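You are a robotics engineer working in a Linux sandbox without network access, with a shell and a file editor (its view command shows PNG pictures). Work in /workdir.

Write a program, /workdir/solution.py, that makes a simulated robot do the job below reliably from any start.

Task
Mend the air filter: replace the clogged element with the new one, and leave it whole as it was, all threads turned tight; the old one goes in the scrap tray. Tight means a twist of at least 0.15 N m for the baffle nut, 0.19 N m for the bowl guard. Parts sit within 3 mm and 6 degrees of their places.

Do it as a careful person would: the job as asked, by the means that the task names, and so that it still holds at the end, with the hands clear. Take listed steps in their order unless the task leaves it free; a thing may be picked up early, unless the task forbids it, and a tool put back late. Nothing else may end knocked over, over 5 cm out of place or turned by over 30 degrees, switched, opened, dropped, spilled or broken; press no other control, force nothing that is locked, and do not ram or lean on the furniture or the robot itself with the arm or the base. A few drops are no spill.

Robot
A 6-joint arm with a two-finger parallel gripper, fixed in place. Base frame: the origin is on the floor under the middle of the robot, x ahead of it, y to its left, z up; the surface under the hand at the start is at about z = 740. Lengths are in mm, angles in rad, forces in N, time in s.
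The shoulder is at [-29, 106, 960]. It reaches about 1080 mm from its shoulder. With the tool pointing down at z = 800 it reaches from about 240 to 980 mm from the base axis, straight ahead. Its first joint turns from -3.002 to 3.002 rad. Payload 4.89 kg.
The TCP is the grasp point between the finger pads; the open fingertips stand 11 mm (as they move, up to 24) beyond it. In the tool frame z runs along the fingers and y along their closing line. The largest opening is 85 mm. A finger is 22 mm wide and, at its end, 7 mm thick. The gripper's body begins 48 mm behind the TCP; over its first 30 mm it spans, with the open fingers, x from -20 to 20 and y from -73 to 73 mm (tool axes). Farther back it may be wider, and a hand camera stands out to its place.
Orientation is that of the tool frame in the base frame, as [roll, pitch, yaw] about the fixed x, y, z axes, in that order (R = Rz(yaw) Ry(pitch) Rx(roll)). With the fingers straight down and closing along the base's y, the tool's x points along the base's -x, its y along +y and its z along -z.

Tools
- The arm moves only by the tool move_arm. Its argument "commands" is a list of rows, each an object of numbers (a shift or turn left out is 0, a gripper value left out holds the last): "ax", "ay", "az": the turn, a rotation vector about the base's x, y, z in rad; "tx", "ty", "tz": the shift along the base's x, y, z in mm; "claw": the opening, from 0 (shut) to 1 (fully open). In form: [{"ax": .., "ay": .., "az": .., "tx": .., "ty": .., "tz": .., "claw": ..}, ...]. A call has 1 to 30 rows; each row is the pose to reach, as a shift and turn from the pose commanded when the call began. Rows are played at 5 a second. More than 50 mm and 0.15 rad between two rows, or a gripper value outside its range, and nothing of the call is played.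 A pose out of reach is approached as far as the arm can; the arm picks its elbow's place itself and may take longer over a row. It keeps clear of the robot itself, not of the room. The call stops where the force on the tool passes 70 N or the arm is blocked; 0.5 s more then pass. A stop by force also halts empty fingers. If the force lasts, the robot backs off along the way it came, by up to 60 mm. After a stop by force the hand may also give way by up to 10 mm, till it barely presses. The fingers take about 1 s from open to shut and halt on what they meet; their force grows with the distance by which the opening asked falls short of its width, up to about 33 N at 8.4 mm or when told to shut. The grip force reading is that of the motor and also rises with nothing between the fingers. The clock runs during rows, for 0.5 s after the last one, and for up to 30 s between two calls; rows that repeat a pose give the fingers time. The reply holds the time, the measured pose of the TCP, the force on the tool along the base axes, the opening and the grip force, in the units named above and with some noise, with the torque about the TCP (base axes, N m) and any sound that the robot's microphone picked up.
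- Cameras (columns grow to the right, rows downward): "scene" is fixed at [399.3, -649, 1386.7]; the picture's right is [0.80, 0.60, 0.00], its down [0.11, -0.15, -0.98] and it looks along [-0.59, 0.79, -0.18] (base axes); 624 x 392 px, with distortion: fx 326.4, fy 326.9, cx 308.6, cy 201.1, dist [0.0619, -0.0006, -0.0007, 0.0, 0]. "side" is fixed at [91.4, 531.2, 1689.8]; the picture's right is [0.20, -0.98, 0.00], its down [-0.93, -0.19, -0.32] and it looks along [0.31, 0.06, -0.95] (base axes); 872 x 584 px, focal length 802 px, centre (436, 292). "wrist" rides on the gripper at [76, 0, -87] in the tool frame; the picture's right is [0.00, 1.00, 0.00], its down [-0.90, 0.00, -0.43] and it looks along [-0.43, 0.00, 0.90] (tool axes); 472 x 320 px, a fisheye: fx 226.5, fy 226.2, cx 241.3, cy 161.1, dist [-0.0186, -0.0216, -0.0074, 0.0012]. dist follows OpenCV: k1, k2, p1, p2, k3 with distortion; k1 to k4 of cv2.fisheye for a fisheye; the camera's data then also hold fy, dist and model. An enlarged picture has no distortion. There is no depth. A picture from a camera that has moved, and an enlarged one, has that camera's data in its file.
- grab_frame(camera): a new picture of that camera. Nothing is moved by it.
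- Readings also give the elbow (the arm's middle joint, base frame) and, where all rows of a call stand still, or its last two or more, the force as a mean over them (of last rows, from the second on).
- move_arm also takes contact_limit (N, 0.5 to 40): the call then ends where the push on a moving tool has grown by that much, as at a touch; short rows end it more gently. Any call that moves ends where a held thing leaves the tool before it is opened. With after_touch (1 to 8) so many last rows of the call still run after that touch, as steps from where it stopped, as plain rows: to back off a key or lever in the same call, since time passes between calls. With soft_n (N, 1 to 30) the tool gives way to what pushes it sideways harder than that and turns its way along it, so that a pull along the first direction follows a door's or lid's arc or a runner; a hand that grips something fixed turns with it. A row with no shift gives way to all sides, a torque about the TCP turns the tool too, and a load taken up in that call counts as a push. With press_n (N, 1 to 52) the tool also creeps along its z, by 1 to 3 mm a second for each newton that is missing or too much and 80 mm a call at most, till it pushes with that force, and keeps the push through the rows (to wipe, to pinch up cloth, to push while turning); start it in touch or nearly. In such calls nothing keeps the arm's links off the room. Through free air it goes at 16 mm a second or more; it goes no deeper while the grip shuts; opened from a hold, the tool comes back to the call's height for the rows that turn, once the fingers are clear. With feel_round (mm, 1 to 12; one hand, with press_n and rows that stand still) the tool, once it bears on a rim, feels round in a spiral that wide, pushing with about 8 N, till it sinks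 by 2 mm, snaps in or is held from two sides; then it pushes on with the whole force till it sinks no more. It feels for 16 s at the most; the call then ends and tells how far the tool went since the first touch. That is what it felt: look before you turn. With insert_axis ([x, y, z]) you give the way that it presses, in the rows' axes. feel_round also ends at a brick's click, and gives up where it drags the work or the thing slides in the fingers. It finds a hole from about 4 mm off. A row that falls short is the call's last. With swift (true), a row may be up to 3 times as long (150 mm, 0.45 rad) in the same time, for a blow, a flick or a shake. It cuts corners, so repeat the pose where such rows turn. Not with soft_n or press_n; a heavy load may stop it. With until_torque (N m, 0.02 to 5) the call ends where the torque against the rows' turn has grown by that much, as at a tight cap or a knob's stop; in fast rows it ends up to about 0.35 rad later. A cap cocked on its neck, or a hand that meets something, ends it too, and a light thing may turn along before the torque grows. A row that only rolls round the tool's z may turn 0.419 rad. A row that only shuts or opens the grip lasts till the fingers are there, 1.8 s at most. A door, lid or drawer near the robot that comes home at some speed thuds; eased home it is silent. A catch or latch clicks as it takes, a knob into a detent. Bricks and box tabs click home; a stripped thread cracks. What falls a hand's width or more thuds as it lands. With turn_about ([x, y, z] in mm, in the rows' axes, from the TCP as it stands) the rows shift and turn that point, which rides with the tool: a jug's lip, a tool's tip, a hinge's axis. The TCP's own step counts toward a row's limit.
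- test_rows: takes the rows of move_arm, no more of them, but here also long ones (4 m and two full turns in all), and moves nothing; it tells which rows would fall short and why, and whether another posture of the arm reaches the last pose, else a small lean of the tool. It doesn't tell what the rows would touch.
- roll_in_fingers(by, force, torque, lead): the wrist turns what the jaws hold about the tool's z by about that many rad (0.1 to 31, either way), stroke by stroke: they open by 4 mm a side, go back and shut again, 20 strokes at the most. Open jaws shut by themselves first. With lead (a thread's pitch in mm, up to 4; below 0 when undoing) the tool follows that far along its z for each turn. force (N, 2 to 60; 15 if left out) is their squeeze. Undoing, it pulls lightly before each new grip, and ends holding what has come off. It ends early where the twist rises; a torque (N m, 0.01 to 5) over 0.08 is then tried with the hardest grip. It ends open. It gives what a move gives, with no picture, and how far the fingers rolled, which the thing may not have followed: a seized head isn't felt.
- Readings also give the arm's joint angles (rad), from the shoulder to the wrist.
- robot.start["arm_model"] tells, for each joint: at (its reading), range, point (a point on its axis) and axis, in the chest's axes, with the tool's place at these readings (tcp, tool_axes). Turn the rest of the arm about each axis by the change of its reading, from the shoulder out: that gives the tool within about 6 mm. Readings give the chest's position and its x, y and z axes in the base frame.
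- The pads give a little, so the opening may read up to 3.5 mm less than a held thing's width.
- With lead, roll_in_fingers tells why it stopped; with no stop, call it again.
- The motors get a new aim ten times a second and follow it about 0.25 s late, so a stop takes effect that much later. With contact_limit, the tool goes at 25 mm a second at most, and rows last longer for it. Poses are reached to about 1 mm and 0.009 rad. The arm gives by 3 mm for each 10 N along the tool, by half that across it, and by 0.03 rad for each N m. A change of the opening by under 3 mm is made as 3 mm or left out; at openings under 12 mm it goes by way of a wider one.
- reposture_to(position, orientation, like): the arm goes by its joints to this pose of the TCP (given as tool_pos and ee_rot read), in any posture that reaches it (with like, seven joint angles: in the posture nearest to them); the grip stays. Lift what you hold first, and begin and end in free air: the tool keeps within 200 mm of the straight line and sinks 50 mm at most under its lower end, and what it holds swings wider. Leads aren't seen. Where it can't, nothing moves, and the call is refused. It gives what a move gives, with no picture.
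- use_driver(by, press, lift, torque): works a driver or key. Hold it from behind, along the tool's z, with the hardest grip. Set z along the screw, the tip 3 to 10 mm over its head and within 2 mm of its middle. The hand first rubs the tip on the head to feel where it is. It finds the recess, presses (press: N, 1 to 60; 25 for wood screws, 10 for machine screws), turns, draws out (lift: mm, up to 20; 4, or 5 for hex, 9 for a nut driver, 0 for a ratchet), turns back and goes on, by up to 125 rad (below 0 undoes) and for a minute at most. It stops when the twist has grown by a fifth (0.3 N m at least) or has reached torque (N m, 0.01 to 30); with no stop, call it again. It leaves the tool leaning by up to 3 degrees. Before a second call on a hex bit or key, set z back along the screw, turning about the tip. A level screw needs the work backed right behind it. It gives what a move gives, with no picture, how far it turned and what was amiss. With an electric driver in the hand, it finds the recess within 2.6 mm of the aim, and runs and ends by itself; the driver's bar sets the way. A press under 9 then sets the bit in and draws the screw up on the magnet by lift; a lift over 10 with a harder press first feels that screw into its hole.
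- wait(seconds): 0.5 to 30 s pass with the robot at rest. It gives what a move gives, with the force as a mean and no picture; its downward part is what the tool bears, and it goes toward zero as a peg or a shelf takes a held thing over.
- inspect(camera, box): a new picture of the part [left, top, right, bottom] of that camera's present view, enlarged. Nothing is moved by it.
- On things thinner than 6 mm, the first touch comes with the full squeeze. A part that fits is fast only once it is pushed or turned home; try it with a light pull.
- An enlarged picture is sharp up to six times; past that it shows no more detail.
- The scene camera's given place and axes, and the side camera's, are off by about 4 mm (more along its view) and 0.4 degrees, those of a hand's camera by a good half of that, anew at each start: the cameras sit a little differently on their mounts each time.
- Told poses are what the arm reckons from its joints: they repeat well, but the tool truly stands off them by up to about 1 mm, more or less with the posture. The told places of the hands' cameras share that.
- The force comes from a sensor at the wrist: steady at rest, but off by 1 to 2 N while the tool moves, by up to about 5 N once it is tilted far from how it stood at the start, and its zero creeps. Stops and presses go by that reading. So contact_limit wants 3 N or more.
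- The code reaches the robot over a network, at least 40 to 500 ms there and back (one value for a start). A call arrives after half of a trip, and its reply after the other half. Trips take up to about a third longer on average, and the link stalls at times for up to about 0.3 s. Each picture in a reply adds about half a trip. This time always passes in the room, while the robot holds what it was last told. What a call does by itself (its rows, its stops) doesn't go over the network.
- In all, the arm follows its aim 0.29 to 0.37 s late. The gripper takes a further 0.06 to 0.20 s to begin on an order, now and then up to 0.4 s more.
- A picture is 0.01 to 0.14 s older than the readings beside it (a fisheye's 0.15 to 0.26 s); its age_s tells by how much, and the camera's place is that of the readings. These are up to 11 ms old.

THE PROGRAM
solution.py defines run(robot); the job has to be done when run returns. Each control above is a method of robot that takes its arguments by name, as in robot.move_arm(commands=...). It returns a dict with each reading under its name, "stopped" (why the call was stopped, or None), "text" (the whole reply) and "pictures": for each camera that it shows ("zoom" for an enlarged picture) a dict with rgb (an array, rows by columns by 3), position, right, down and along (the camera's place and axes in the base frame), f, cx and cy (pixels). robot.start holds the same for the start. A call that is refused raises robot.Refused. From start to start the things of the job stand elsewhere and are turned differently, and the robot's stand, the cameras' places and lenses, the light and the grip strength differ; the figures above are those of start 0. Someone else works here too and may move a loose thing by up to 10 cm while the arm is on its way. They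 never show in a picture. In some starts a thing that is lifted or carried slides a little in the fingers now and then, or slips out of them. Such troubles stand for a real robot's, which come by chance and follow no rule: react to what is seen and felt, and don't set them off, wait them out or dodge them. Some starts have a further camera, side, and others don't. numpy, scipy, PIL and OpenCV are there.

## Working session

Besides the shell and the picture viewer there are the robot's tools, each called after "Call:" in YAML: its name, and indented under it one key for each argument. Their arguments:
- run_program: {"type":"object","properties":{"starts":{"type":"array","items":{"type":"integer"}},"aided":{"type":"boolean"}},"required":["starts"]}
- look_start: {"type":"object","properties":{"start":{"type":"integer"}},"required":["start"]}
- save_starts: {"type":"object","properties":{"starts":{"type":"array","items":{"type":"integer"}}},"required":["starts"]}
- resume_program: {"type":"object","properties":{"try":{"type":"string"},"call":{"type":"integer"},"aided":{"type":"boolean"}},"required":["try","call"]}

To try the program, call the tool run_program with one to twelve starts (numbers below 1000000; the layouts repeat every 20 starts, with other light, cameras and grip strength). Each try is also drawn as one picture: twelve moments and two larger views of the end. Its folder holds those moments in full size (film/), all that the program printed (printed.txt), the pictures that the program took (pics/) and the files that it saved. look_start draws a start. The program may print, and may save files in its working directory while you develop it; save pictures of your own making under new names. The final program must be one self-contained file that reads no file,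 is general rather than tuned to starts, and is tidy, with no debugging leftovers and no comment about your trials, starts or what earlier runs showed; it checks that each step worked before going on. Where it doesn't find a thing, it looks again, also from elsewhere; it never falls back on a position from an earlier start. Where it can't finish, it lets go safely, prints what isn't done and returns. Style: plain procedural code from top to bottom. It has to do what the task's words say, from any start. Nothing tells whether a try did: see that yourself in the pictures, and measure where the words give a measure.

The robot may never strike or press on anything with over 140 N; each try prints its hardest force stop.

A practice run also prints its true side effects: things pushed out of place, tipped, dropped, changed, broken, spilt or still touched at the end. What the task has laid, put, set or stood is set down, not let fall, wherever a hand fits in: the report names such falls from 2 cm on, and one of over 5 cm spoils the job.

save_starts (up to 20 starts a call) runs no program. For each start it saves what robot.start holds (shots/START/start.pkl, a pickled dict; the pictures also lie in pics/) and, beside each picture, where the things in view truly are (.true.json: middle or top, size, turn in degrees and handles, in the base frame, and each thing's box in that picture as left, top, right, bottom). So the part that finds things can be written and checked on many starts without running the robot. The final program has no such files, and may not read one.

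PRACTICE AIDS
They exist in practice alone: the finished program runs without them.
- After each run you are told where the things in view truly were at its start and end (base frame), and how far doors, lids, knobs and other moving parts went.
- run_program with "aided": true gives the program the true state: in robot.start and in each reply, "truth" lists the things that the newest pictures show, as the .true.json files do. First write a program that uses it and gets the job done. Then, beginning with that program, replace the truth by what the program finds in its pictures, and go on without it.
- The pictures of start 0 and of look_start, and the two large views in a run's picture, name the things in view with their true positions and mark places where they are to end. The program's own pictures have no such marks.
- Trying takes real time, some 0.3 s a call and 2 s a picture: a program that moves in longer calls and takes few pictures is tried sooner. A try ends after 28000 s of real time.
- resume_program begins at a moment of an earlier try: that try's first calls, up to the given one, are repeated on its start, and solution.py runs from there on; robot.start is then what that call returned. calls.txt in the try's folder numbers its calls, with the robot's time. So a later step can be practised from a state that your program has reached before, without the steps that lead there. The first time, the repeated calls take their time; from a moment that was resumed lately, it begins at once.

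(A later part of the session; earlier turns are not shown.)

```bash
cd /workdir; grep -n -B14 -A40 "PRINT put on" runs/015_start127/log.txt | cut -c1-260
```

```text
98- 489.6 #94 move move<travel<look_round {'n': 3, 'miss': [-0.0, -0.5, -0.1]} [378.1, 576.8, 1039.9] [3.138, -0.003, -2.077] F [1.7, 0.4, -0.4] Tz -0.01 gap 46.8  
99- 489.6    WIDE025 look_round<put_on<run
100- 489.6 #96 test None every row is in reach
101- 492.0 #97 move set_claw<pick_up<fetch {'n': 1, 'claw': 0.55} [378.1, 576.8, 1039.9] [3.138, -0.003, -2.077] F [1.5, 0.3, -0.2] Tz -0.01 gap 46.8  
102- 494.5 #98 move move<travel<pick_up {'n': 9, 'miss': [-0.6, -0.3, -0.4]} [492.5, 700.2, 874.6] [3.137, 0.005, -2.126] F [0.9, 0.1, 0.4] Tz 0.01 gap 46.8  
103- 496.1 #99 move move<travel<pick_up {'n': 4, 'miss': [-0.1, 0.3, 0.1]} [493.0, 700.8, 829.1] [3.137, 0.005, -2.126] F [1.5, 0.1, 0.3] Tz 0.03 gap 46.8  
104- 496.1    SEE026 measure<pick_up<fetch new element OK [494.6 701.  740. ] d [1.5 0.5 0. ] m [0.91 0.87 0.81] err [0.6 0.  0. ]
105- 497.6 #101 move move<pick_up<fetch {'n': 3, 'miss': [-0.1, 0.1, -0.1]} [494.5, 701.1, 813.9] [3.137, 0.005, -2.126] F [1.6, 0.5, 0.4] Tz 0.02 gap 46.8  
106- 500.3 #102 move move<pick_up<fetch {'contact_limit': 5, 'n': 10, 'miss': [0.0, 0.2, 0.1]} [494.6, 701.2, 774.1] [3.137, 0.005, -2.126] F [1.8, 0.1, 0.6] Tz 0.03 gap 46.8  
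107- 500.3    SEE027 measure<pick_up<fetch new element OK [494.7 701.1 740. ] d [0.2 0.1 0. ] m [0.82 0.82 0.82] err [0.7 0.1 0. ]
108- 502.1 #104 move set_claw<close_on<pick_up {'n': 1, 'claw': 0} [494.6, 701.3, 774.2] [3.137, 0.005, -2.126] F [1.8, 0.1, 0.8] Tz 0.03 gap 24.5  
109- 504.0 #105 move move<travel<lower_onto_filter {'n': 6, 'miss': [-0.5, 0.3, 0.1]} [494.1, 701.4, 887.1] [3.137, 0.005, -2.126] F [1.3, 0.2, -0.6] Tz 0.0 gap 24.5  
110- 505.9 #106 move move<travel<lower_onto_filter {'n': 6, 'miss': [0.0, -0.6, 0.3]} [407.1, 629.3, 887.3] [3.136, 0.0, -2.075] F [1.8, 0.5, 0.1] Tz 0.0 gap 24.5  
111- 505.9    SEE028 measure<lower_onto_filter<put_on new element NO [406.9 628.5 853.7] d [-0.2 -0.8  0.4] m [0.5  0.82 0.77] err [-0.1 -0.5  0.7]
112: 505.9 PRINT put on the new element: the new element sits askew in the fingers
113- 508.3 #108 move move<travel<look_round {'n': 7, 'miss': [-0.0, 0.3, -0.3]} [378.1, 577.6, 1039.7] [3.136, 0.0, -2.075] F [1.8, 0.1, -0.2] Tz -0.01 gap 24.5  
114- 508.3    WIDE029 look_round<free_the_hand<run
115- 508.3    SEE030 measure<spot_part<look_round new element NO [384.7 656.4 740. ] d [ 0.7 -0.6  0. ] m [0.33 0.12 0.09] err [   6.7   79.4 -266. ]
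116- 508.3    SEE031 measure<spot_part<look_round new element NO [385.4 590.6 740. ] d [1.4 8.6 0. ] m [0.45 0.19 0.43] err [   7.4   13.6 -266. ]
117- 508.3    SEE032 measure<spot_part<look_round new element NO [418.7 590.6 740. ] d [-4.3  8.6  0. ] m [0.42 0.26 0.33] err [  40.7   13.6 -266. ]
118- 513.4 #113 move move<travel<set_down {'n': 10, 'miss': [0.0, -0.5, -0.2]} [231.0, 683.5, 866.8] [3.136, -0.004, -1.815] F [1.5, 0.1, 0.4] Tz 0.02 gap 24.5  
119- 515.0 #114 move move<travel<set_down {'n': 4, 'miss': [0.1, -0.2, 0.2]} [231.1, 683.8, 819.2] [3.136, -0.004, -1.817] F [1.3, 0.1, -0.3] Tz 0.01 gap 24.5  
120- 517.5 #115 move move<set_down<free_the_hand {'contact_limit': 5, 'n': 9, 'miss': [-0.1, -0.2, 0.3]} [230.9, 683.8, 788.3] [3.136, -0.004, -1.817] F [1.6, -0.5, -0.2] Tz 0.02 gap 24.5  
121- 520.1 #116 move move<set_down<free_the_hand {'contact_limit': 4, 'n': 15, 'miss': [0.0, -0.2, 10.2]} [231.0, 683.8, 774.2] [3.136, -0.004, -1.817] F [1.7, 0.6, 0.7] Tz 0.03 gap 24.5  STOP stopped in row 10: the force on the tool changed by as much as was 
122- 521.5 #117 move set_claw<let_go<set_down {'n': 1, 'claw': 0.55} [231.0, 683.8, 774.2] [3.136, -0.004, -1.817] F [1.8, 0.3, 0.2] Tz 0.02 gap 47.3  
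123- 523.0 #118 move move<set_down<free_the_hand {'n': 4, 'miss': [-0.3, -0.1, 0.0]} [230.7, 683.7, 829.0] [-3.14, 0.002, -1.817] F [1.1, 0.1, -0.5] Tz -0.01 gap 47.3  
124- 524.4 #119 move set_claw<free_the_hand<run {'n': 1, 'claw': 0.806470588235294} [230.7, 683.7, 829.0] [-3.14, 0.002, -1.817] F [1.2, 0.1, -0.2] Tz 0.0 gap 68.4  
125- 526.1 #120 move move<free_the_hand<run {'n': 5, 'miss': [0.2, 0.4, -0.5]} [231.1, 684.2, 929.5] [-3.14, 0.002, -1.817] F [1.3, 0.2, -0.7] Tz -0.01 gap 68.4  
126- 528.4 #121 move move<travel<on_filter {'n': 8, 'miss': [0.2, 0.5, 0.3]} [407.3, 630.4, 886.3] [-3.14, 0.005, -2.072] F [1.0, 0.6, 0.1] Tz 0.01 gap 68.4  
127- 528.4    SEE033 measure<on_filter<put_on new element NO [402.3 622.2 801.4] d [-4.7 -7.7  5.4] m [0.49 0.17 0.76] err [171.3 -60.8  61.4]
128- 531.6 #123 move move<travel<on_filter {'n': 11, 'miss': [0.4, 0.0, -0.1]} [407.5, 629.9, 885.9] [3.141, 0.005, -1.178] F [1.4, 0.0, -0.1] Tz 0.01 gap 68.4  
129- 531.6    SEE034 measure<on_filter<put_on new element NO [410.7 620.4 804.2] d [ 3.6 -9.5  8.2] m [0.39 0.2  0.77] err [179.7 -62.6  64.2]
130- 536.6 #125 move move<travel<on_filter {'n': 20, 'miss': [0.4, 0.1, 0.2]} [407.5, 630.0, 886.2] [-3.138, 0.007, -2.972] F [1.3, 0.5, 0.0] Tz -0.01 gap 68.4  
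131- 536.6    SEE035 measure<on_filter<put_on new element NO [397.8 629.2 803.1] d [-9.3 -0.7  7.1] m [0.21 0.3  0.78] err [166.8 -53.8  63.1]
132- 540.0 #127 move move<travel<look_round {'n': 12, 'miss': [-0.0, 0.4, -0.5]} [378.1, 577.7, 1039.5] [-3.142, 0.007, -2.077] F [1.4, 0.1, -0.8] Tz -0.01 gap 68.4  
133- 540.0    WIDE036 look_round<put_on<run
134- 540.0 #129 test None every row is in reach
135- 543.4 #130 move set_claw<pick_up<fetch {'n': 1, 'claw': 0.55} [378.2, 577.8, 1039.5] [-3.142, 0.007, -2.077] F [1.6, -0.1, -0.2] Tz -0.01 gap 47.3  
136- 546.1 #131 move move<travel<pick_up {'n': 10, 'miss': [-0.5, 0.0, 0.4]} [230.5, 684.0, 855.4] [-3.138, 0.003, -1.813] F [2.0, -0.3, 0.6] Tz 0.01 gap 47.3  
137- 547.5 #132 move move<travel<pick_up {'n': 3, 'miss': [-0.6, 0.0, -0.1]} [230.4, 684.0, 828.9] [-3.138, 0.003, -1.813] F [1.9, 0.1, 0.0] Tz 0.02 gap 47.3  
138- 547.5    SEE037 measure<pick_up<fetch new element OK [230.7 683.5 740. ] d [-0.3 -0.5  0. ] m [0.91 0.88 0.84] err [-0.3  0.5  0. ]
139- 549.0 #134 move move<pick_up<fetch {'n': 3, 'miss': [0.0, -0.5, -0.4]} [230.7, 683.0, 813.6] [-3.138, 0.003, -1.813] F [1.4, 0.5, 0.1] Tz 0.01 gap 47.3  
140- 551.8 #135 move move<pick_up<fetch {'contact_limit': 5, 'n': 10, 'miss': [0.1, -0.1, -0.2]} [230.8, 683.4, 773.8] [-3.138, 0.003, -1.813] F [2.0, 0.0, 0.3] Tz 0.01 gap 47.3  
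141- 551.8    SEE038 measure<pick_up<fetch new element OK [231.1 683.5 740. ] d [0.4 0.1 0. ] m [0.78 0.86 0.84] err [0.1 0.5 0. ]
142- 553.5 #137 move set_claw<close_on<pick_up {'n': 1, 'claw': 0} [230.8, 683.4, 773.9] [-3.138, 0.003, -1.813] F [1.8, 0.2, 0.3] Tz 0.02 gap 24.5  
143- 555.5 #138 move move<travel<lower_onto_filter {'n': 6, 'miss': [0.3, 0.2, 0.1]} [231.0, 683.6, 887.1] [-3.138, 0.003, -1.813] F [1.6, 0.2, -0.1] Tz 0.0 gap 24.5  
144- 557.8 #139 move move<travel<lower_onto_filter {'n': 8, 'miss': [0.2, -0.2, 0.1]} [407.3, 629.7, 887.1] [3.141, 0.007, -2.072] F [1.1, 0.5, -0.1] Tz 0.01 gap 24.5  
145- 557.8    SEE039 measure<lower_onto_filter<put_on new element OK [407.6 629.4 853.5] d [ 0.3 -0.3  0.4] m [0.55 0.79 0.81] err [ 0.6 -0.6  0.5]
146- 559.4 #141 move move<lower_onto_filter<put_on {'n': 3, 'miss': [0.2, -0.1, 0.1]} [407.0, 630.1, 874.7] [3.141, 0.007, -2.07] F [1.5, -0.3, 0.1] Tz 0.02 gap 24.5  
147- 562.9 #142 move move<lower_onto_filter<put_on {'contact_limit': 6, 'n': 14, 'miss': [0.5, -0.3, 0.0]} [407.3, 629.9, 830.6] [3.141, 0.007, -2.07] F [1.5, 0.5, 0.3] Tz 0.02 gap 24.5  
148- 564.9 #143 move move<lower_onto_filter<put_on {'contact_limit': 5, 'n': 9, 'miss': [0.4, -0.2, 5.5]} [407.2, 630.0, 826.1] [3.141, 0.007, -2.07] F [1.7, 0.6, 0.9] Tz 0.01 gap 24.5  STOP stopped in row 7: the force on the tool changed by as much as was ask
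149- 566.2 #144 move set_claw<let_go<put_on {'n': 1, 'claw': 0.55} [407.2, 630.1, 826.1] [3.141, 0.007, -2.07] F [1.4, 0.3, 0.5] Tz 0.02 gap 47.3  
150- 567.8 #145 move move<travel<on_filter {'n': 4, 'miss': [0.0, 0.1, 0.1]} [407.2, 630.1, 863.1] [-3.14, -0.003, -2.07] F [1.4, -0.4, -0.5] Tz -0.02 gap 47.3  
151- 569.1 #146 move move<travel<on_filter {'n': 3, 'miss': [0.2, 0.4, -0.3]} [407.3, 630.3, 885.7] [-3.14, -0.002, -2.08] F [1.2, 0.3, -0.3] Tz -0.01 gap 47.3  
152- 569.1    SEE040 measure<on_filter<put_on new element OK [406.9 629.5 793.2] d [-0.1 -0.4 -2.8] m [0.91 0.62 0.88] err [-0.1 -0.5  1.2]
```

```bash
cd /workdir; grep -n -B22 -A44 "PRINT put on" runs/015_start129/log.txt | cut -c1-260
```

```text
139- 724.1 #135 roll roll<put_on<run {'by': 30, 'lead': 1, 'force': 15, 'torque': 0.25} [356.3, 779.5, 856.7] [3.128, -0.009, -2.21] F [0.4, -0.2, 0.2] Tz -0.01 gap 34.3 {'fingers rolled': 3.543} STOP the twist at the wrist rose to the torque asked for
140- 725.4 #136 move set_claw<let_go<put_on {'n': 1, 'claw': 0.55} [356.3, 779.5, 856.7] [3.128, -0.009, -2.21] F [0.2, -0.4, 0.5] Tz -0.01 gap 47.3  
141- 726.9 #137 move move<travel<on_filter {'n': 3, 'miss': [0.0, 0.3, -0.3]} [356.3, 779.8, 878.7] [3.14, -0.004, -2.209] F [0.2, 0.1, 0.4] Tz -0.01 gap 47.3  
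142- 728.8 #138 move move<travel<on_filter {'n': 5, 'miss': [0.0, 0.1, -0.6]} [356.0, 780.4, 901.4] [-3.142, 0.002, -1.934] F [0.2, -0.2, -0.4] Tz 0.0 gap 47.3  
143- 728.8    SEE034 measure<on_filter<put_on baffle nut OK [356.  779.7 826.3] d [-0.  -0.6 -3.7] m [0.83 0.74 0.9 ] err [-1.  -0.3  0.3]
144- 731.6 #140 move move<travel<look_round {'n': 7, 'miss': [-0.2, -0.3, 0.1]} [334.5, 723.9, 1040.1] [-3.142, 0.003, -1.934] F [0.3, -0.2, 0.5] Tz -0.01 gap 47.3  
145- 731.6    WIDE035 look_round<put_on<run
146- 731.6 #142 test None every row is in reach
147- 734.9 #143 move set_claw<pick_up<fetch {'n': 1, 'claw': 0.75} [334.5, 723.9, 1040.1] [-3.142, 0.002, -1.934] F [0.2, -0.2, 0.1] Tz 0.0 gap 64.3  
148- 737.4 #144 move move<travel<pick_up {'n': 8, 'miss': [0.5, -0.3, 0.6]} [258.5, 674.7, 859.6] [3.14, -0.004, -1.862] F [0.3, -0.1, 0.4] Tz 0.0 gap 64.3  
149- 737.4    SEE036 measure<pick_up<fetch filter bowl OK [257.8 674.4 740. ] d [-0.2 -0.6  0. ] m [0.69 0.76 0.71] err [-0.2 -0.6  0. ]
150- 739.4 #146 move move<pick_up<fetch {'n': 3, 'miss': [-0.1, -0.2, 0.1]} [257.7, 674.2, 844.1] [3.14, -0.004, -1.862] F [0.0, 0.1, 0.9] Tz 0.01 gap 64.3  
151- 742.5 #147 move move<pick_up<fetch {'contact_limit': 5, 'n': 11, 'miss': [-0.1, -0.2, 0.6]} [257.7, 674.2, 804.6] [3.14, -0.004, -1.862] F [0.0, 0.3, 0.4] Tz 0.02 gap 64.3  
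152- 742.5    SEE037 measure<pick_up<fetch filter bowl OK [257.9 674.7 740. ] d [0.2 0.2 0. ] m [0.79 0.76 0.69] err [-0.1 -0.3  0. ]
153- 745.2 #149 move set_claw<close_on<pick_up {'n': 1, 'claw': 0} [257.7, 674.2, 804.8] [3.14, -0.004, -1.855] F [0.2, 0.1, 0.8] Tz 0.01 gap 39.1  
154- 747.4 #150 move move<travel<lower_onto_filter {'n': 6, 'miss': [-0.1, 0.3, -0.5]} [257.6, 674.7, 920.5] [3.14, 0.0, -1.855] F [0.3, 0.2, 0.2] Tz -0.02 gap 39.1  
155- 749.7 #151 move move<travel<lower_onto_filter {'n': 7, 'miss': [0.1, 0.2, 0.0]} [356.1, 780.5, 921.0] [3.14, 0.0, -1.935] F [0.1, -0.1, -0.6] Tz -0.01 gap 39.1  
156- 749.7    SEE038 measure<lower_onto_filter<put_on filter bowl OK [355.7 780.1 857.4] d [-0.4 -0.4  0.4] m [0.53 0.75 0.7 ] err [-0.3 -0.9  0.4]
157- 751.6 #153 move move<lower_onto_filter<put_on {'n': 3, 'miss': [0.5, 0.2, -0.2]} [356.9, 780.9, 908.4] [3.139, 0.0, -1.934] F [0.0, 0.2, 0.5] Tz 0.02 gap 39.1  
158- 755.7 #154 move move<lower_onto_filter<put_on {'contact_limit': 6, 'n': 16, 'miss': [0.4, 0.4, -0.1]} [356.8, 781.1, 852.5] [3.139, -0.002, -1.934] F [0.3, -0.1, 0.0] Tz -0.01 gap 39.1  
159- 757.5 #155 move move<lower_onto_filter<put_on {'contact_limit': 5, 'n': 9, 'miss': [0.2, -0.1, 8.6]} [356.6, 780.6, 851.2] [3.139, -0.002, -1.934] F [0.0, -0.6, -0.4] Tz 0.0 gap 39.1  STOP stopped in row 5: the force on the tool changed by as much as was 
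160- 761.6 #156 move move<lower_onto_filter<put_on {'n': 16, 'miss': [0.1, -0.1, -0.1]} [356.7, 780.5, 920.9] [3.139, 0.0, -1.934] F [0.5, -0.2, -0.4] Tz -0.02 gap 39.1  
161: 761.6 PRINT put on the bowl: the filter bowl would not go down to its place
162- 763.8 #157 move move<travel<look_round {'n': 6, 'miss': [-0.2, 0.4, 0.1]} [334.5, 724.6, 1040.1] [3.14, -0.002, -1.936] F [0.4, 0.1, 0.0] Tz 0.0 gap 39.1  
163- 763.8    WIDE039 look_round<free_the_hand<run
164- 763.8    SEE040 measure<spot_part<look_round filter bowl NO [345.6 785.5 740. ] d [ 12.6 -12.5   0. ] m [0.21 0.15 0.32] err [  10.6   60.5 -235. ]
165- 763.8    SEE041 measure<spot_part<look_round filter bowl NO [362.4 877.6 740. ] d [-0.6  1.6  0. ] m [0.04 0.03 0.32] err [  27.4  152.6 -235. ]
166- 763.8    SEE042 measure<spot_part<look_round filter bowl NO [424.1 833.6 740. ] d [ 19.1 -18.4   0. ] m [0.12 0.2  0.19] err [  89.1  108.6 -235. ]
167- 769.5 #162 move move<travel<set_down {'n': 8, 'miss': [-0.2, 0.0, 0.2]} [257.8, 675.0, 871.2] [-3.14, 0.0, -1.859] F [0.6, 0.0, 0.3] Tz 0.01 gap 39.1  
168- 771.0 #163 move move<travel<set_down {'n': 3, 'miss': [-0.3, 0.0, -0.3]} [257.7, 675.0, 848.7] [-3.14, 0.0, -1.859] F [0.5, -0.2, -0.5] Tz 0.01 gap 39.1  
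169- 773.7 #164 move move<set_down<free_the_hand {'contact_limit': 5, 'n': 9, 'miss': [-0.1, 0.0, -0.6]} [257.9, 675.0, 817.4] [-3.14, 0.0, -1.859] F [0.1, 0.0, 0.2] Tz 0.01 gap 39.1  
170- 776.2 #165 move move<set_down<free_the_hand {'contact_limit': 4, 'n': 14, 'miss': [0.0, 0.3, 10.4]} [258.0, 675.3, 804.4] [-3.14, 0.0, -1.859] F [0.3, 0.0, 0.3] Tz 0.0 gap 39.1  STOP stopped in row 9: the force on the tool changed by as much as was aske
171- 777.7 #166 move set_claw<let_go<set_down {'n': 1, 'claw': 0.75} [258.0, 675.4, 804.4] [-3.14, 0.0, -1.859] F [0.4, 0.2, 0.1] Tz 0.01 gap 63.9  
172- 779.5 #167 move move<set_down<free_the_hand {'n': 4, 'miss': [-0.1, -0.1, 0.3]} [257.9, 675.2, 859.3] [-3.14, 0.0, -1.859] F [0.1, 0.1, 0.0] Tz -0.01 gap 63.9  
173- 781.0 #168 move set_claw<free_the_hand<run {'n': 1, 'claw': 1} [257.9, 675.2, 859.2] [-3.14, 0.0, -1.859] F [0.3, 0.1, -0.3] Tz -0.01 gap 84.7  
174- 782.8 #169 move move<free_the_hand<run {'n': 5, 'miss': [0.2, 0.2, 0.2]} [258.2, 675.5, 930.2] [-3.14, 0.0, -1.859] F [-0.1, 0.1, -0.3] Tz 0.01 gap 84.7  
175- 785.1 #170 move move<travel<on_filter {'n': 7, 'miss': [-0.5, -0.4, -0.2]} [355.5, 779.9, 919.8] [-3.14, 0.003, -1.927] F [-0.1, 0.1, 0.2] Tz -0.01 gap 84.7  
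176- 785.1    SEE043 measure<on_filter<put_on filter bowl NO [351.7 769.3 791.4] d [ -4.3 -11.    3.4] m [0.1  0.56 0.35] err [92.7 93.3 51.4]
177- 788.8 #172 move move<travel<on_filter {'n': 11, 'miss': [-0.1, -0.0, -0.2]} [355.9, 780.3, 919.8] [-3.141, 0.005, -1.03] F [0.3, -0.4, 0.1] Tz -0.01 gap 84.7  
178- 788.8    SEE044 measure<on_filter<put_on filter bowl NO [361.3 771.8 788.1] d [ 5.3 -8.5  0.1] m [0.04 0.76 0.35] err [102.3  95.8  48.1]
179- 794.2 #174 move move<travel<on_filter {'n': 20, 'miss': [-0.1, -0.1, -0.4]} [355.9, 780.2, 919.6] [-3.138, 0.006, -2.831] F [0.0, -0.2, 0.2] Tz 0.0 gap 84.7  
180- 794.2    SEE045 measure<on_filter<put_on filter bowl NO [344.9 776.9 791.4] d [-11.   -3.4   3.4] m [0.07 0.62 0.31] err [ 85.9 100.9  51.4]
181- 798.0 #176 move move<travel<look_round {'n': 12, 'miss': [0.1, -0.0, 0.0]} [334.8, 724.2, 1040.0] [3.14, 0.005, -1.934] F [0.5, 0.0, 0.0] Tz 0.0 gap 84.7  
182- 798.0    WIDE046 look_round<put_on<run
183- 798.0 #178 test None every row is in reach
184- 800.9 #179 move set_claw<pick_up<fetch {'n': 1, 'claw': 0.75} [334.8, 724.2, 1040.0] [3.14, 0.005, -1.925] F [0.1, -0.2, 0.2] Tz 0.0 gap 63.9  
185- 803.4 #180 move move<travel<pick_up {'n': 8, 'miss': [-0.2, 0.3, 0.4]} [257.8, 675.3, 859.4] [-3.141, 0.002, -1.852] F [0.2, -0.2, 0.3] Tz 0.01 gap 63.9  
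186- 803.4    SEE047 measure<pick_up<fetch filter bowl OK [257.9 675.8 740. ] d [-0.1  0.8  0. ] m [0.67 0.76 0.71] err [-1.1 -0.2  0. ]
187- 805.4 #182 move move<pick_up<fetch {'n': 3, 'miss': [0.2, -0.4, -0.3]} [258.1, 675.4, 843.7] [-3.141, 0.002, -1.854] F [-0.3, -0.4, 0.4] Tz 0.0 gap 63.9  
188- 808.2 #183 move move<pick_up<fetch {'contact_limit': 5, 'n': 10, 'miss': [0.2, -0.5, 0.2]} [258.1, 675.3, 804.2] [-3.141, 0.002, -1.854] F [0.5, -0.2, 0.6] Tz 0.01 gap 63.9  
189- 808.2    SEE048 measure<pick_up<fetch filter bowl OK [257.8 676.1 740. ] d [-0.1  0.3  0. ] m [0.77 0.76 0.68] err [-1.2  0.1  0. ]
190- 810.6 #185 move set_claw<close_on<pick_up {'n': 1, 'claw': 0} [258.1, 675.4, 804.4] [3.141, 0.002, -1.852] F [0.5, -0.4, 0.8] Tz 0.02 gap 39.1  
191- 812.6 #186 move move<travel<lower_onto_filter {'n': 6, 'miss': [-0.1, -0.1, 0.1]} [257.9, 675.5, 921.1] [3.141, 0.002, -1.852] F [0.1, 0.1, -0.5] Tz -0.01 gap 39.1  
192- 814.9 #187 move move<travel<lower_onto_filter {'n': 7, 'miss': [0.3, -0.0, 0.3]} [356.3, 780.3, 921.3] [3.142, 0.003, -1.932] F [-0.3, -0.3, 0.0] Tz -0.01 gap 39.1  
193- 814.9    SEE049 measure<lower_onto_filter<put_on filter bowl OK [355.5 779.6 858.3] d [-0.8 -0.7  1. ] m [0.57 0.74 0.71] err [-1.5 -1.4  1.3]
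194- 816.8 #189 move move<lower_onto_filter<put_on {'n': 3, 'miss': [0.2, -0.1, 0.2]} [357.0, 780.9, 908.2] [3.142, 0.003, -1.932] F [0.2, 0.1, -0.1] Tz -0.01 gap 39.1  
195- 821.0 #190 move move<lower_onto_filter<put_on {'contact_limit': 6, 'n': 17, 'miss': [0.1, 0.1, -0.3]} [356.9, 781.1, 851.7] [3.142, 0.003, -1.932] F [0.4, 0.2, -0.2] Tz 0.0 gap 39.1  
196- 822.7 #191 move move<lower_onto_filter<put_on {'contact_limit': 5, 'n': 9, 'miss': [-0.1, -0.6, 8.5]} [356.7, 780.4, 850.5] [3.142, 0.003, -1.932] F [0.1, -0.6, -0.2] Tz 0.0 gap 39.1  STOP stopped in row 4: the force on the tool changed by as much as was 
197- 824.2 #192 move set_claw<let_go<put_on {'n': 1, 'claw': 0.75} [356.3, 781.3, 851.0] [3.142, 0.003, -1.932] F [0.1, 0.0, 0.0] Tz 0.0 gap 63.9  
198- 826.0 #193 move move<travel<on_filter {'n': 4, 'miss': [-0.7, 0.7, 0.5]} [356.0, 781.1, 897.5] [3.142, 0.003, -1.932] F [0.2, -0.2, 0.1] Tz -0.01 gap 63.9  
199- 827.5 #194 move move<travel<on_filter {'n': 3, 'miss': [0.1, 0.6, 0.4]} [356.1, 780.9, 920.4] [3.142, 0.003, -1.932] F [-0.1, -0.2, 0.1] Tz 0.01 gap 63.9  
200- 827.5    SEE050 measure<on_filter<put_on filter bowl OK [356.  779.5 784.1] d [ 0.  -0.8 -3.9] m [0.6  0.78 0.67] err [-1.  -0.5  0.1]
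201- 830.1 #196 move move<travel<look_round {'n': 6, 'miss': [-0.2, 0.2, 0.3]} [334.5, 724.4, 1040.3] [3.142, 0.003, -1.932] F [0.1, -0.2, -0.1] Tz -0.01 gap 63.9  
202- 830.1    WIDE051 look_round<put_on<run
203- 830.1 #198 test None every row is in reach
204- 832.8 #199 move set_claw<pick_up<fetch {'n': 1, 'claw': 0.9} [334.5, 724.4, 1040.2] [3.142, 0.003, -1.932] F [0.3, 0.0, -0.2] Tz -0.02 gap 76.8  
205- 835.1 #200 move move<travel<pick_up {'n': 7, 'miss': [0.3, 0.1, 0.5]} [255.3, 774.1, 897.5] [3.136, 0.0, -1.814] F [0.5, 0.0, 0.2] Tz 0.0 gap 76.8  
```

```bash
cd /workdir; grep -n -B14 -A44 "PRINT put on" runs/015_start131/log.txt | cut -c1-260
```

```text
143- 721.2 #139 move move<travel<on_filter {'n': 5, 'miss': [0.3, -0.3, 0.1]} [357.0, 629.1, 902.1] [3.14, 0.003, -2.014] F [0.0, -0.1, 0.4] Tz 0.01 gap 47.2  
144- 721.2    SEE034 measure<on_filter<put_on baffle nut OK [356.3 628.8 826.1] d [-0.3 -0.6 -3.9] m [0.85 0.77 0.91] err [-0.7 -1.2  0.1]
145- 723.8 #141 move move<travel<look_round {'n': 7, 'miss': [-0.3, 0.5, -0.1]} [330.8, 575.6, 1039.9] [3.14, 0.005, -2.014] F [0.1, -0.4, 0.3] Tz 0.0 gap 47.2  
146- 723.8    WIDE035 look_round<put_on<run
147- 723.8 #143 test None every row is in reach
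148- 726.8 #144 move set_claw<pick_up<fetch {'n': 1, 'claw': 0.75} [330.7, 575.7, 1039.8] [3.14, 0.003, -2.014] F [0.3, -0.4, 0.3] Tz 0.0 gap 64.4  
149- 729.3 #145 move move<travel<pick_up {'n': 9, 'miss': [0.1, -0.2, -0.3]} [462.1, 647.8, 878.7] [3.141, 0.002, -2.122] F [0.5, -0.6, 0.5] Tz 0.05 gap 64.4  
150- 730.8 #146 move move<travel<pick_up {'n': 3, 'miss': [0.1, -0.2, 0.2]} [462.1, 647.8, 859.2] [3.141, 0.002, -2.122] F [0.1, -0.3, 1.0] Tz 0.06 gap 64.4  
151- 730.8    SEE036 measure<pick_up<fetch filter bowl OK [461.8 647.8 740. ] d [-0.2 -0.2  0. ] m [0.68 0.75 0.66] err [-0.2 -1.2  0. ]
152- 732.5 #148 move move<pick_up<fetch {'n': 3, 'miss': [0.2, 0.2, -0.6]} [462.0, 648.0, 843.4] [3.141, 0.002, -2.122] F [0.1, -0.9, 0.7] Tz 0.05 gap 64.4  
153- 735.2 #149 move move<pick_up<fetch {'contact_limit': 5, 'n': 10, 'miss': [0.0, -0.3, 0.4]} [461.8, 647.5, 804.4] [3.141, 0.002, -2.122] F [0.2, -0.4, 0.4] Tz 0.03 gap 64.4  
154- 735.2    SEE037 measure<pick_up<fetch filter bowl OK [461.6 647.3 740. ] d [-0.1 -0.5  0. ] m [0.71 0.72 0.65] err [-0.4 -1.7  0. ]
155- 737.8 #151 move set_claw<close_on<pick_up {'n': 1, 'claw': 0} [461.8, 647.5, 804.5] [3.141, 0.002, -2.122] F [0.4, -0.5, 0.3] Tz 0.03 gap 39.3  
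156- 739.8 #152 move move<travel<lower_onto_filter {'n': 6, 'miss': [0.3, 0.2, -0.5]} [462.1, 647.9, 920.5] [3.141, 0.0, -2.122] F [0.4, -0.2, 0.4] Tz 0.01 gap 21.6 {'heard': 'thud'} STOP stopped in row 6: the held thing left the tool; the commanded pose is 
157: 739.8 PRINT put on the bowl: the filter bowl has slipped out of the fingers
158- 741.4 #153 move set_claw<free_the_hand<run {'n': 1, 'claw': 0.5041176470588236} [462.2, 647.8, 920.4] [3.141, 0.0, -2.122] F [0.1, -0.1, 0.7] Tz 0.0 gap 42.4  
159- 742.8 #154 move move<free_the_hand<run {'n': 3, 'miss': [0.3, -0.2, 0.1]} [462.4, 647.7, 930.1] [3.141, 0.0, -2.122] F [0.4, 0.0, 0.0] Tz 0.01 gap 42.4  
160- 744.7 #155 move move<travel<on_filter {'n': 6, 'miss': [0.3, -0.6, 0.5]} [357.0, 628.8, 920.5] [-3.14, 0.003, -2.016] F [0.3, -0.5, 0.3] Tz 0.03 gap 42.4  
161- 744.7    SEE038 measure<on_filter<put_on filter bowl NO [351.3 618.4 791.4] d [ -5.4 -11.    3.4] m [0.1  0.55 0.33] err [-110.7  -28.6   51.4]
162- 748.3 #157 move move<travel<on_filter {'n': 12, 'miss': [0.0, -0.1, 0.4]} [356.7, 629.3, 920.4] [3.141, 0.004, -1.112] F [0.3, -0.5, 0.8] Tz 0.02 gap 42.4  
163- 748.3    SEE039 measure<on_filter<put_on filter bowl NO [362.2 618.2 792.8] d [  5.5 -11.2   4.8] m [0.07 0.75 0.34] err [-99.8 -28.8  52.8]
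164- 753.6 #159 move move<travel<on_filter {'n': 21, 'miss': [0.0, 0.0, -0.1]} [356.7, 629.4, 919.9] [-3.14, 0.005, -2.91] F [0.1, -0.6, 0.4] Tz 0.03 gap 42.4  
165- 753.6    SEE040 measure<on_filter<put_on filter bowl NO [351.7 622.1 782.1] d [-4.9 -7.3 -5.9] m [0.22 0.24 0.3 ] err [-110.3  -24.9   42.1]
166- 757.2 #161 move move<travel<look_round {'n': 12, 'miss': [-0.2, 0.5, 0.0]} [330.9, 575.6, 1040.0] [3.142, 0.002, -2.016] F [0.5, -0.6, 0.0] Tz 0.03 gap 42.4  
167- 757.2    WIDE041 look_round<put_on<run
168- 757.2 #163 test None every row is in reach
169- 760.0 #164 move set_claw<pick_up<fetch {'n': 1, 'claw': 0.75} [330.9, 575.6, 1039.9] [3.142, 0.002, -2.016] F [0.3, -0.2, 0.0] Tz 0.02 gap 64.4  
170- 762.6 #165 move move<travel<pick_up {'n': 9, 'miss': [0.1, -0.3, -0.5]} [462.2, 647.6, 878.5] [-3.138, 0.0, -2.126] F [0.3, -0.8, 0.6] Tz 0.03 gap 64.4  
171- 764.0 #166 move move<travel<pick_up {'n': 3, 'miss': [-0.1, 0.0, -0.3]} [462.0, 647.9, 858.7] [-3.138, 0.0, -2.126] F [0.2, -0.2, 0.7] Tz 0.04 gap 64.4  
172- 764.0    SEE042 measure<pick_up<fetch filter bowl OK [461.5 646.5 740. ] d [-0.6 -1.4  0. ] m [0.68 0.75 0.66] err [-0.5 -0.5  0. ]
173- 765.7 #168 move move<pick_up<fetch {'n': 3, 'miss': [-0.2, 0.4, 0.2]} [461.3, 646.9, 844.2] [-3.138, 0.0, -2.126] F [0.3, -0.3, 0.7] Tz 0.01 gap 64.4  
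174- 768.7 #169 move move<pick_up<fetch {'contact_limit': 5, 'n': 11, 'miss': [-0.1, 0.4, 0.0]} [461.4, 646.9, 804.0] [-3.138, 0.0, -2.126] F [0.1, -0.2, 0.8] Tz 0.04 gap 64.4  
175- 768.7    SEE043 measure<pick_up<fetch filter bowl OK [461.4 645.9 740. ] d [-0.1 -0.6  0. ] m [0.72 0.73 0.67] err [-0.6 -1.1  0. ]
176- 770.9 #171 move set_claw<close_on<pick_up {'n': 1, 'claw': 0} [461.3, 646.9, 804.2] [-3.138, 0.0, -2.126] F [0.3, -0.2, 1.0] Tz 0.05 gap 38.7  
177- 772.9 #172 move move<travel<lower_onto_filter {'n': 6, 'miss': [-0.3, 0.2, -0.2]} [461.2, 646.8, 920.8] [-3.138, 0.0, -2.126] F [0.0, -0.7, 0.1] Tz 0.0 gap 38.7  
178- 774.9 #173 move move<travel<lower_onto_filter {'n': 6, 'miss': [0.7, 0.3, -0.3]} [357.4, 629.7, 920.7] [-3.14, -0.003, -2.014] F [0.2, -0.4, 0.1] Tz 0.03 gap 38.7  
179- 774.9    SEE044 measure<lower_onto_filter<put_on filter bowl OK [357.4 629.2 856.1] d [-0.  -0.5 -0.6] m [0.58 0.75 0.72] err [-0.6 -0.8  0.1]
180- 776.7 #175 move move<lower_onto_filter<put_on {'n': 3, 'miss': [-0.5, -0.2, 0.5]} [356.2, 629.7, 910.1] [-3.14, -0.003, -2.014] F [0.2, -0.7, 0.2] Tz 0.02 gap 38.7  
181- 780.9 #176 move move<lower_onto_filter<put_on {'contact_limit': 6, 'n': 17, 'miss': [-0.1, -0.1, 0.2]} [356.6, 629.8, 853.8] [-3.14, -0.003, -2.014] F [0.1, -0.7, 0.4] Tz 0.03 gap 38.7  
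182- 783.1 #177 move move<lower_onto_filter<put_on {'contact_limit': 5, 'n': 9, 'miss': [-0.0, -0.3, 4.6]} [356.7, 629.6, 848.2] [-3.14, -0.003, -2.014] F [0.5, -0.4, 0.6] Tz 0.02 gap 38.7  STOP stopped in row 8: the force on the tool changed by as much as was
183- 784.7 #178 move set_claw<let_go<put_on {'n': 1, 'claw': 0.75} [356.7, 629.6, 848.2] [-3.14, -0.003, -2.014] F [0.5, -0.2, 0.5] Tz 0.02 gap 63.6  
184- 786.2 #179 move move<travel<on_filter {'n': 4, 'miss': [0.0, 0.1, 0.3]} [356.7, 629.7, 897.3] [-3.14, 0.002, -2.014] F [0.4, -0.2, -0.2] Tz 0.02 gap 63.6  
185- 787.7 #180 move move<travel<on_filter {'n': 3, 'miss': [-0.2, 0.1, -0.1]} [356.5, 629.5, 919.9] [-3.14, 0.002, -2.014] F [0.2, -0.4, 0.5] Tz 0.0 gap 63.6  
186- 787.7    SEE045 measure<on_filter<put_on filter bowl OK [356.4 629.1 783.6] d [-0.3 -0.2 -4.4] m [0.7  0.75 0.63] err [-0.6 -0.9 -0.4]
187- 790.1 #182 move move<travel<look_round {'n': 6, 'miss': [0.2, 0.2, -0.2]} [331.3, 575.3, 1039.8] [-3.14, 0.002, -2.014] F [0.5, 0.1, 0.5] Tz 0.0 gap 63.6  
188- 790.1    WIDE046 look_round<put_on<run
189- 790.1 #184 test None every row is in reach
190- 792.4 #185 move set_claw<pick_up<fetch {'n': 1, 'claw': 0.9} [331.3, 575.3, 1039.7] [-3.14, 0.002, -2.014] F [0.4, 0.0, 0.4] Tz 0.01 gap 76.8  
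191- 794.6 #186 move move<travel<pick_up {'n': 7, 'miss': [0.0, -0.2, -0.1]} [255.0, 629.8, 896.9] [-3.14, -0.004, -1.867] F [0.5, -0.5, 0.7] Tz 0.03 gap 76.8  
192- 796.0 #187 move move<travel<pick_up {'n': 3, 'miss': [-0.1, -0.1, -0.1]} [254.9, 629.9, 866.9] [-3.14, -0.004, -1.869] F [0.6, 0.1, 0.7] Tz 0.04 gap 76.8  
193- 796.0    SEE047 measure<pick_up<fetch bowl guard OK [255.9 629.2 740. ] d [ 0.9 -0.8  0. ] m [0.76 0.81 0.71] err [-0.1 -0.8  0. ]
194- 797.7 #189 move move<pick_up<fetch {'n': 3, 'miss': [0.4, 0.2, -0.4]} [256.3, 629.4, 851.6] [-3.14, -0.004, -1.869] F [-0.2, -0.4, 0.5] Tz 0.03 gap 76.8  
195- 800.5 #190 move move<pick_up<fetch {'contact_limit': 5, 'n': 10, 'miss': [-0.0, 0.1, 0.2]} [255.9, 629.3, 812.2] [-3.14, -0.004, -1.869] F [0.2, -0.5, 1.1] Tz 0.02 gap 76.8  
196- 800.5    SEE048 measure<pick_up<fetch bowl guard OK [255.6 628.7 740. ] d [-0.4 -0.5  0. ] m [0.83 0.73 0.73] err [-0.4 -1.3  0. ]
197- 803.2 #192 move set_claw<close_on<pick_up {'n': 1, 'claw': 0} [255.9, 629.3, 812.4] [3.141, -0.004, -1.869] F [0.3, -0.2, 0.8] Tz 0.02 gap 47.2  
198- 805.2 #193 move move<travel<lower_onto_filter {'n': 6, 'miss': [-0.2, -0.0, 0.1]} [255.7, 629.2, 947.1] [-3.14, -0.004, -1.869] F [-0.2, -0.7, -0.1] Tz 0.02 gap 47.2  
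199- 807.0 #194 move move<travel<lower_onto_filter {'n': 5, 'miss': [0.4, 0.3, -0.2]} [357.1, 629.7, 946.8] [-3.138, 0.004, -2.009] F [0.1, -0.1, 0.0] Tz 0.01 gap 47.2  
200- 807.0    SEE049 measure<lower_onto_filter<put_on bowl guard OK [357.4 629.7 873.8] d [ 0.3 -0.  -1. ] m [0.73 0.72 0.74] err [ 0.4 -0.3 -1.2]
201- 808.7 #196 move move<lower_onto_filter<put_on {'n': 3, 'miss': [-0.2, -0.5, 0.2]} [356.2, 628.9, 936.2] [-3.138, 0.004, -2.009] F [0.6, -0.4, 0.2] Tz 0.03 gap 47.2  
```

```bash
cd /workdir; for s in 120 122 124 125 126 127 129 130 131 132 133 134; do echo == $s; grep -h -E "search|spot_part<look_round" runs/015_start$s/log.txt | grep -E "SEE|WIDE" | cut -c1-200; done; echo; grep -n -E "TRUTH|PRINT|SEE|WIDE" runs/015_start125/log.txt | cut -c1-200
```

```text
== 120
== 122
== 124
== 125
 496.1    SEE025 measure<spot_part<look_round new element OK [480.1 647.  740. ] d [0.1 2.  0. ] m [0.44 0.71 0.45] err [  92.1 -150.     0. ]
 545.8    WIDE035 search<fetch<put_on
 545.8    SEE036 measure<spot_part<search new element OK [386.9 797.8 740. ] d [-0.1  5.8  0. ] m [0.88 0.86 0.84] err [-1.1  0.8  0. ]
 557.1    WIDE038 search<fetch<put_on
 557.1    SEE039 measure<spot_part<search new element OK [384.1 724.3 740. ] d [0.1 1.3 0. ] m [0.88 0.87 0.82] err [-0.9  0.3  0. ]
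== 126
== 127
 508.3    SEE030 measure<spot_part<look_round new element NO [384.7 656.4 740. ] d [ 0.7 -0.6  0. ] m [0.33 0.12 0.09] err [   6.7   79.4 -266. ]
 508.3    SEE031 measure<spot_part<look_round new element NO [385.4 590.6 740. ] d [1.4 8.6 0. ] m [0.45 0.19 0.43] err [   7.4   13.6 -266. ]
 508.3    SEE032 measure<spot_part<look_round new element NO [418.7 590.6 740. ] d [-4.3  8.6  0. ] m [0.42 0.26 0.33] err [  40.7   13.6 -266. ]
== 129
 763.8    SEE040 measure<spot_part<look_round filter bowl NO [345.6 785.5 740. ] d [ 12.6 -12.5   0. ] m [0.21 0.15 0.32] err [  10.6   60.5 -235. ]
 763.8    SEE041 measure<spot_part<look_round filter bowl NO [362.4 877.6 740. ] d [-0.6  1.6  0. ] m [0.04 0.03 0.32] err [  27.4  152.6 -235. ]
 763.8    SEE042 measure<spot_part<look_round filter bowl NO [424.1 833.6 740. ] d [ 19.1 -18.4   0. ] m [0.12 0.2  0.19] err [  89.1  108.6 -235. ]
== 130
 548.8    WIDE032 search<fetch<put_on
 548.8    SEE033 measure<spot_part<search baffle nut OK [456.5 531.3 740. ] d [0.5 0.3 0. ] m [0.79 0.89 0.86] err [-0.5  0.3  0. ]
== 131
== 132
== 133
== 134

3:   5.5    WIDE001 find_filter<run<run
4:   5.5    SEE002 measure<find_filter<run bowl guard OK [355.8 631.1 778. ] d [1.8 1.1 0. ] m [0.75 0.8  0.82] err [-1.2  1.1  0. ]
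7:   9.9    SEE003 calibrate<find_filter<run bowl guard OK [357.5 631.8 774.8] d [ 1.8  0.7 -3.2] m [0.77 0.83 0.81] err [ 0.5  1.8 -3.2]
9:  15.8    SEE004 calibrate<find_filter<run bowl guard OK [354.3 631.1 775.2] d [-3.2 -0.8 -2.8] m [0.76 0.81 0.73] err [-2.7  1.1 -2.8]
11:  21.6    SEE005 calibrate<find_filter<run bowl guard OK [357.8 631.9 774.7] d [ 0.2  0.1 -3.3] m [0.76 0.82 0.82] err [ 0.8  1.9 -3.3]
13:  27.4    SEE006 calibrate<find_filter<run bowl guard OK [356.6 628.5 775. ] d [-0.9 -3.3 -3. ] m [0.78 0.81 0.78] err [-0.4 -1.5 -3. ]
15:  33.3    SEE007 calibrate<find_filter<run bowl guard OK [357.6 631.8 774.5] d [ 0.1 -0.1 -3.5] m [0.78 0.79 0.82] err [ 0.6  1.8 -3.5]
18:  37.3    WIDE008 survey<run<run
19:  37.3    SEE009 measure<spot_part<survey new element OK [386.9 798.  740. ] d [-0.1  6.   0. ] m [0.88 0.87 0.83] err [-1.1  1.   0. ]
21:  41.7    WIDE010 survey<run<run
23:  47.8    WIDE011 survey<run<run
25:  51.5    WIDE012 survey<run<run
28:  54.1    WIDE013 look_round<take_off<run
30:  56.8    SEE014 measure<on_filter<take_off bowl guard OK [356.2 630.4 778.1] d [ 0.1 -0.  -3.9] m [0.77 0.82 0.81] err [-0.8  0.4  0.1]
33: 129.5      TRUTH moved bowl guard [357.0, 630.0, 821.0] tilt 0
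35: 180.2      TRUTH moved bowl guard [357.0, 630.0, 828.0] tilt 1
45: 201.4    SEE015 measure<take_off<run bowl guard OK [255.5 630.1 740. ] d [0.5 0.1 0. ] m [0.76 0.83 0.73] err [-0.5  0.1  0. ]
48: 205.2    WIDE016 look_round<take_off<run
50: 208.2    SEE017 measure<on_filter<take_off filter bowl OK [355.9 629.9 784.8] d [-0.3 -0.5 -3.2] m [0.61 0.81 0.72] err [-1.1 -0.1  0.8]
61: 232.3    SEE018 measure<take_off<run filter bowl OK [458.4 630.  740. ] d [-0.6  0.   0. ] m [0.64 0.77 0.73] err [-0.6  0.   0. ]
64: 236.6    WIDE019 look_round<take_off<run
66: 240.1    SEE020 measure<on_filter<take_off baffle nut OK [356.  630.  826.2] d [-0.1 -0.4 -3.8] m [0.84 0.77 0.8 ] err [-1.  -0.   0.2]
72: 458.1      TRUTH moved baffle nut [357.0, 630.0, 845.0] tilt 2
82: 476.8    SEE021 measure<take_off<run baffle nut OK [314.  750.2 740. ] d [-1.   0.2  0. ] m [0.84 0.86 0.85] err [-1.   0.2  0. ]
85: 480.6    SEE022 measure<on_filter<scrap_old_element clogged element OK [356.  630.5 792.5] d [-0.2  0.1 -3.5] m [0.75 0.62 0.84] err [-1.   0.5  0.5]
91: 493.3    WIDE023 scrap_old_element<run<run
93: 496.1    WIDE024 look_round<scrap_old_element<run
94: 496.1    SEE025 measure<spot_part<look_round new element OK [480.1 647.  740. ] d [0.1 2.  0. ] m [0.44 0.71 0.45] err [  92.1 -150.     0. ]
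96: 500.7    WIDE026 scrap_old_element<run<run
98: 503.5    WIDE027 look_round<scrap_old_element<run
100: 507.5    WIDE028 scrap_old_element<run<run
102: 510.3    WIDE029 look_round<scrap_old_element<run
104: 514.3    WIDE030 scrap_old_element<run<run
106: 517.1    WIDE031 look_round<scrap_old_element<run
115: 533.1    WIDE032 old_element_in_tray<scrap_old_element<run
117: 534.8    WIDE033 look_round<put_on<run
122: 541.4    SEE034 measure<pick_up<fetch new element NO [473.5 646.1 740. ] d [-6.6 -0.9  0. ] m [0.18 0.51 0.04] err [  85.5 -150.9    0. ]
125: 545.8    WIDE035 search<fetch<put_on
126: 545.8    SEE036 measure<spot_part<search new element OK [386.9 797.8 740. ] d [-0.1  5.8  0. ] m [0.88 0.86 0.84] err [-1.1  0.8  0. ]
130: 552.3      TRUTH moved new element [385.0, 724.0, 757.0] tilt 0
132: 552.3    SEE037 measure<pick_up<fetch new element NO [394.1 806.8 740. ] d [7.2 8.9 0. ] m [0.28 0.05 0.06] err [ 9.1 82.8  0. ]
135: 557.1    WIDE038 search<fetch<put_on
136: 557.1    SEE039 measure<spot_part<search new element OK [384.1 724.3 740. ] d [0.1 1.3 0. ] m [0.88 0.87 0.82] err [-0.9  0.3  0. ]
141: 563.1    SEE040 measure<pick_up<fetch new element OK [384.7 724.9 740. ] d [0.6 0.6 0. ] m [0.92 0.88 0.83] err [-0.3  0.9  0. ]
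144: 567.5    SEE041 measure<pick_up<fetch new element OK [384.5 724.6 740. ] d [-0.2 -0.2  0. ] m [0.84 0.85 0.85] err [-0.5  0.6  0. ]
148: 573.1    SEE042 measure<lower_onto_filter<put_on new element OK [355.1 630.5 853.6] d [-1.  -0.2  0.6] m [0.51 0.8  0.78] err [-0.9  0.5  0.6]
155: 584.6    SEE043 measure<on_filter<put_on new element OK [356.6 630.3 792.2] d [ 0.5 -0.1 -3.8] m [0.91 0.63 0.88] err [-0.4  0.3  0.2]
157: 587.0    WIDE044 look_round<put_on<run
162: 593.6    SEE045 measure<pick_up<fetch baffle nut OK [314.3 750.  740. ] d [-0.7  0.   0. ] m [0.85 0.86 0.85] err [-0.7  0.   0. ]
165: 598.2    SEE046 measure<pick_up<fetch baffle nut OK [313.9 749.8 740. ] d [-0.4 -0.2  0. ] m [0.87 0.88 0.85] err [-1.1 -0.2  0. ]
169: 603.9    SEE047 measure<lower_onto_filter<put_on baffle nut OK [355.2 630.9 852.5] d [-0.7  0.2 -0.6] m [0.74 0.62 0.83] err [-0.8  0.9 -0.5]
179: 778.7    SEE048 measure<on_filter<put_on baffle nut OK [355.9 630.2 826.2] d [-0.2 -0.2 -3.8] m [0.84 0.76 0.92] err [-1.1  0.2  0.2]
181: 781.2    WIDE049 look_round<put_on<run
186: 787.7    SEE050 measure<pick_up<fetch filter bowl OK [458.3 630.2 740. ] d [-0.7  0.2  0. ] m [0.65 0.78 0.73] err [-0.7  0.2  0. ]
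189: 792.3    SEE051 measure<pick_up<fetch filter bowl OK [458.2 630.  740. ] d [-0.1 -0.2  0. ] m [0.71 0.77 0.72] err [-0.8 -0.   0. ]
193: 798.5    SEE052 measure<lower_onto_filter<put_on filter bowl OK [355.2 630.4 856.8] d [-0.7  0.5 -0.4] m [0.54 0.77 0.73] err [-0.8  0.4 -0.2]
200: 810.8    SEE053 measure<on_filter<put_on filter bowl OK [356.4 630.2 784. ] d [ 0.2 -0.2 -4. ] m [0.63 0.79 0.71] err [-0.6  0.2 -0. ]
202: 813.0    WIDE054 look_round<put_on<run
207: 818.7    SEE055 measure<pick_up<fetch bowl guard OK [255.5 630.5 740. ] d [0.5 0.5 0. ] m [0.76 0.83 0.72] err [-0.5  0.5  0. ]
210: 823.1    SEE056 measure<pick_up<fetch bowl guard OK [255.5 630.1 740. ] d [ 0.1 -0.4  0. ] m [0.83 0.75 0.74] err [-0.5  0.1  0. ]
214: 829.3    SEE057 measure<lower_onto_filter<put_on bowl guard OK [356.1 630.7 873.3] d [-0.5  0.6 -1.5] m [0.78 0.75 0.75] err [-0.9  0.7 -0.7]
218: 906.5      TRUTH moved bowl guard [357.0, 630.0, 817.0] tilt 0
224: 934.0    SEE058 measure<on_filter<put_on bowl guard OK [356.2 630.3 778. ] d [ 0.  -0.1 -4. ] m [0.77 0.82 0.82] err [-0.8  0.3  0. ]
227: 936.8 PRINT The filter is mended.
```

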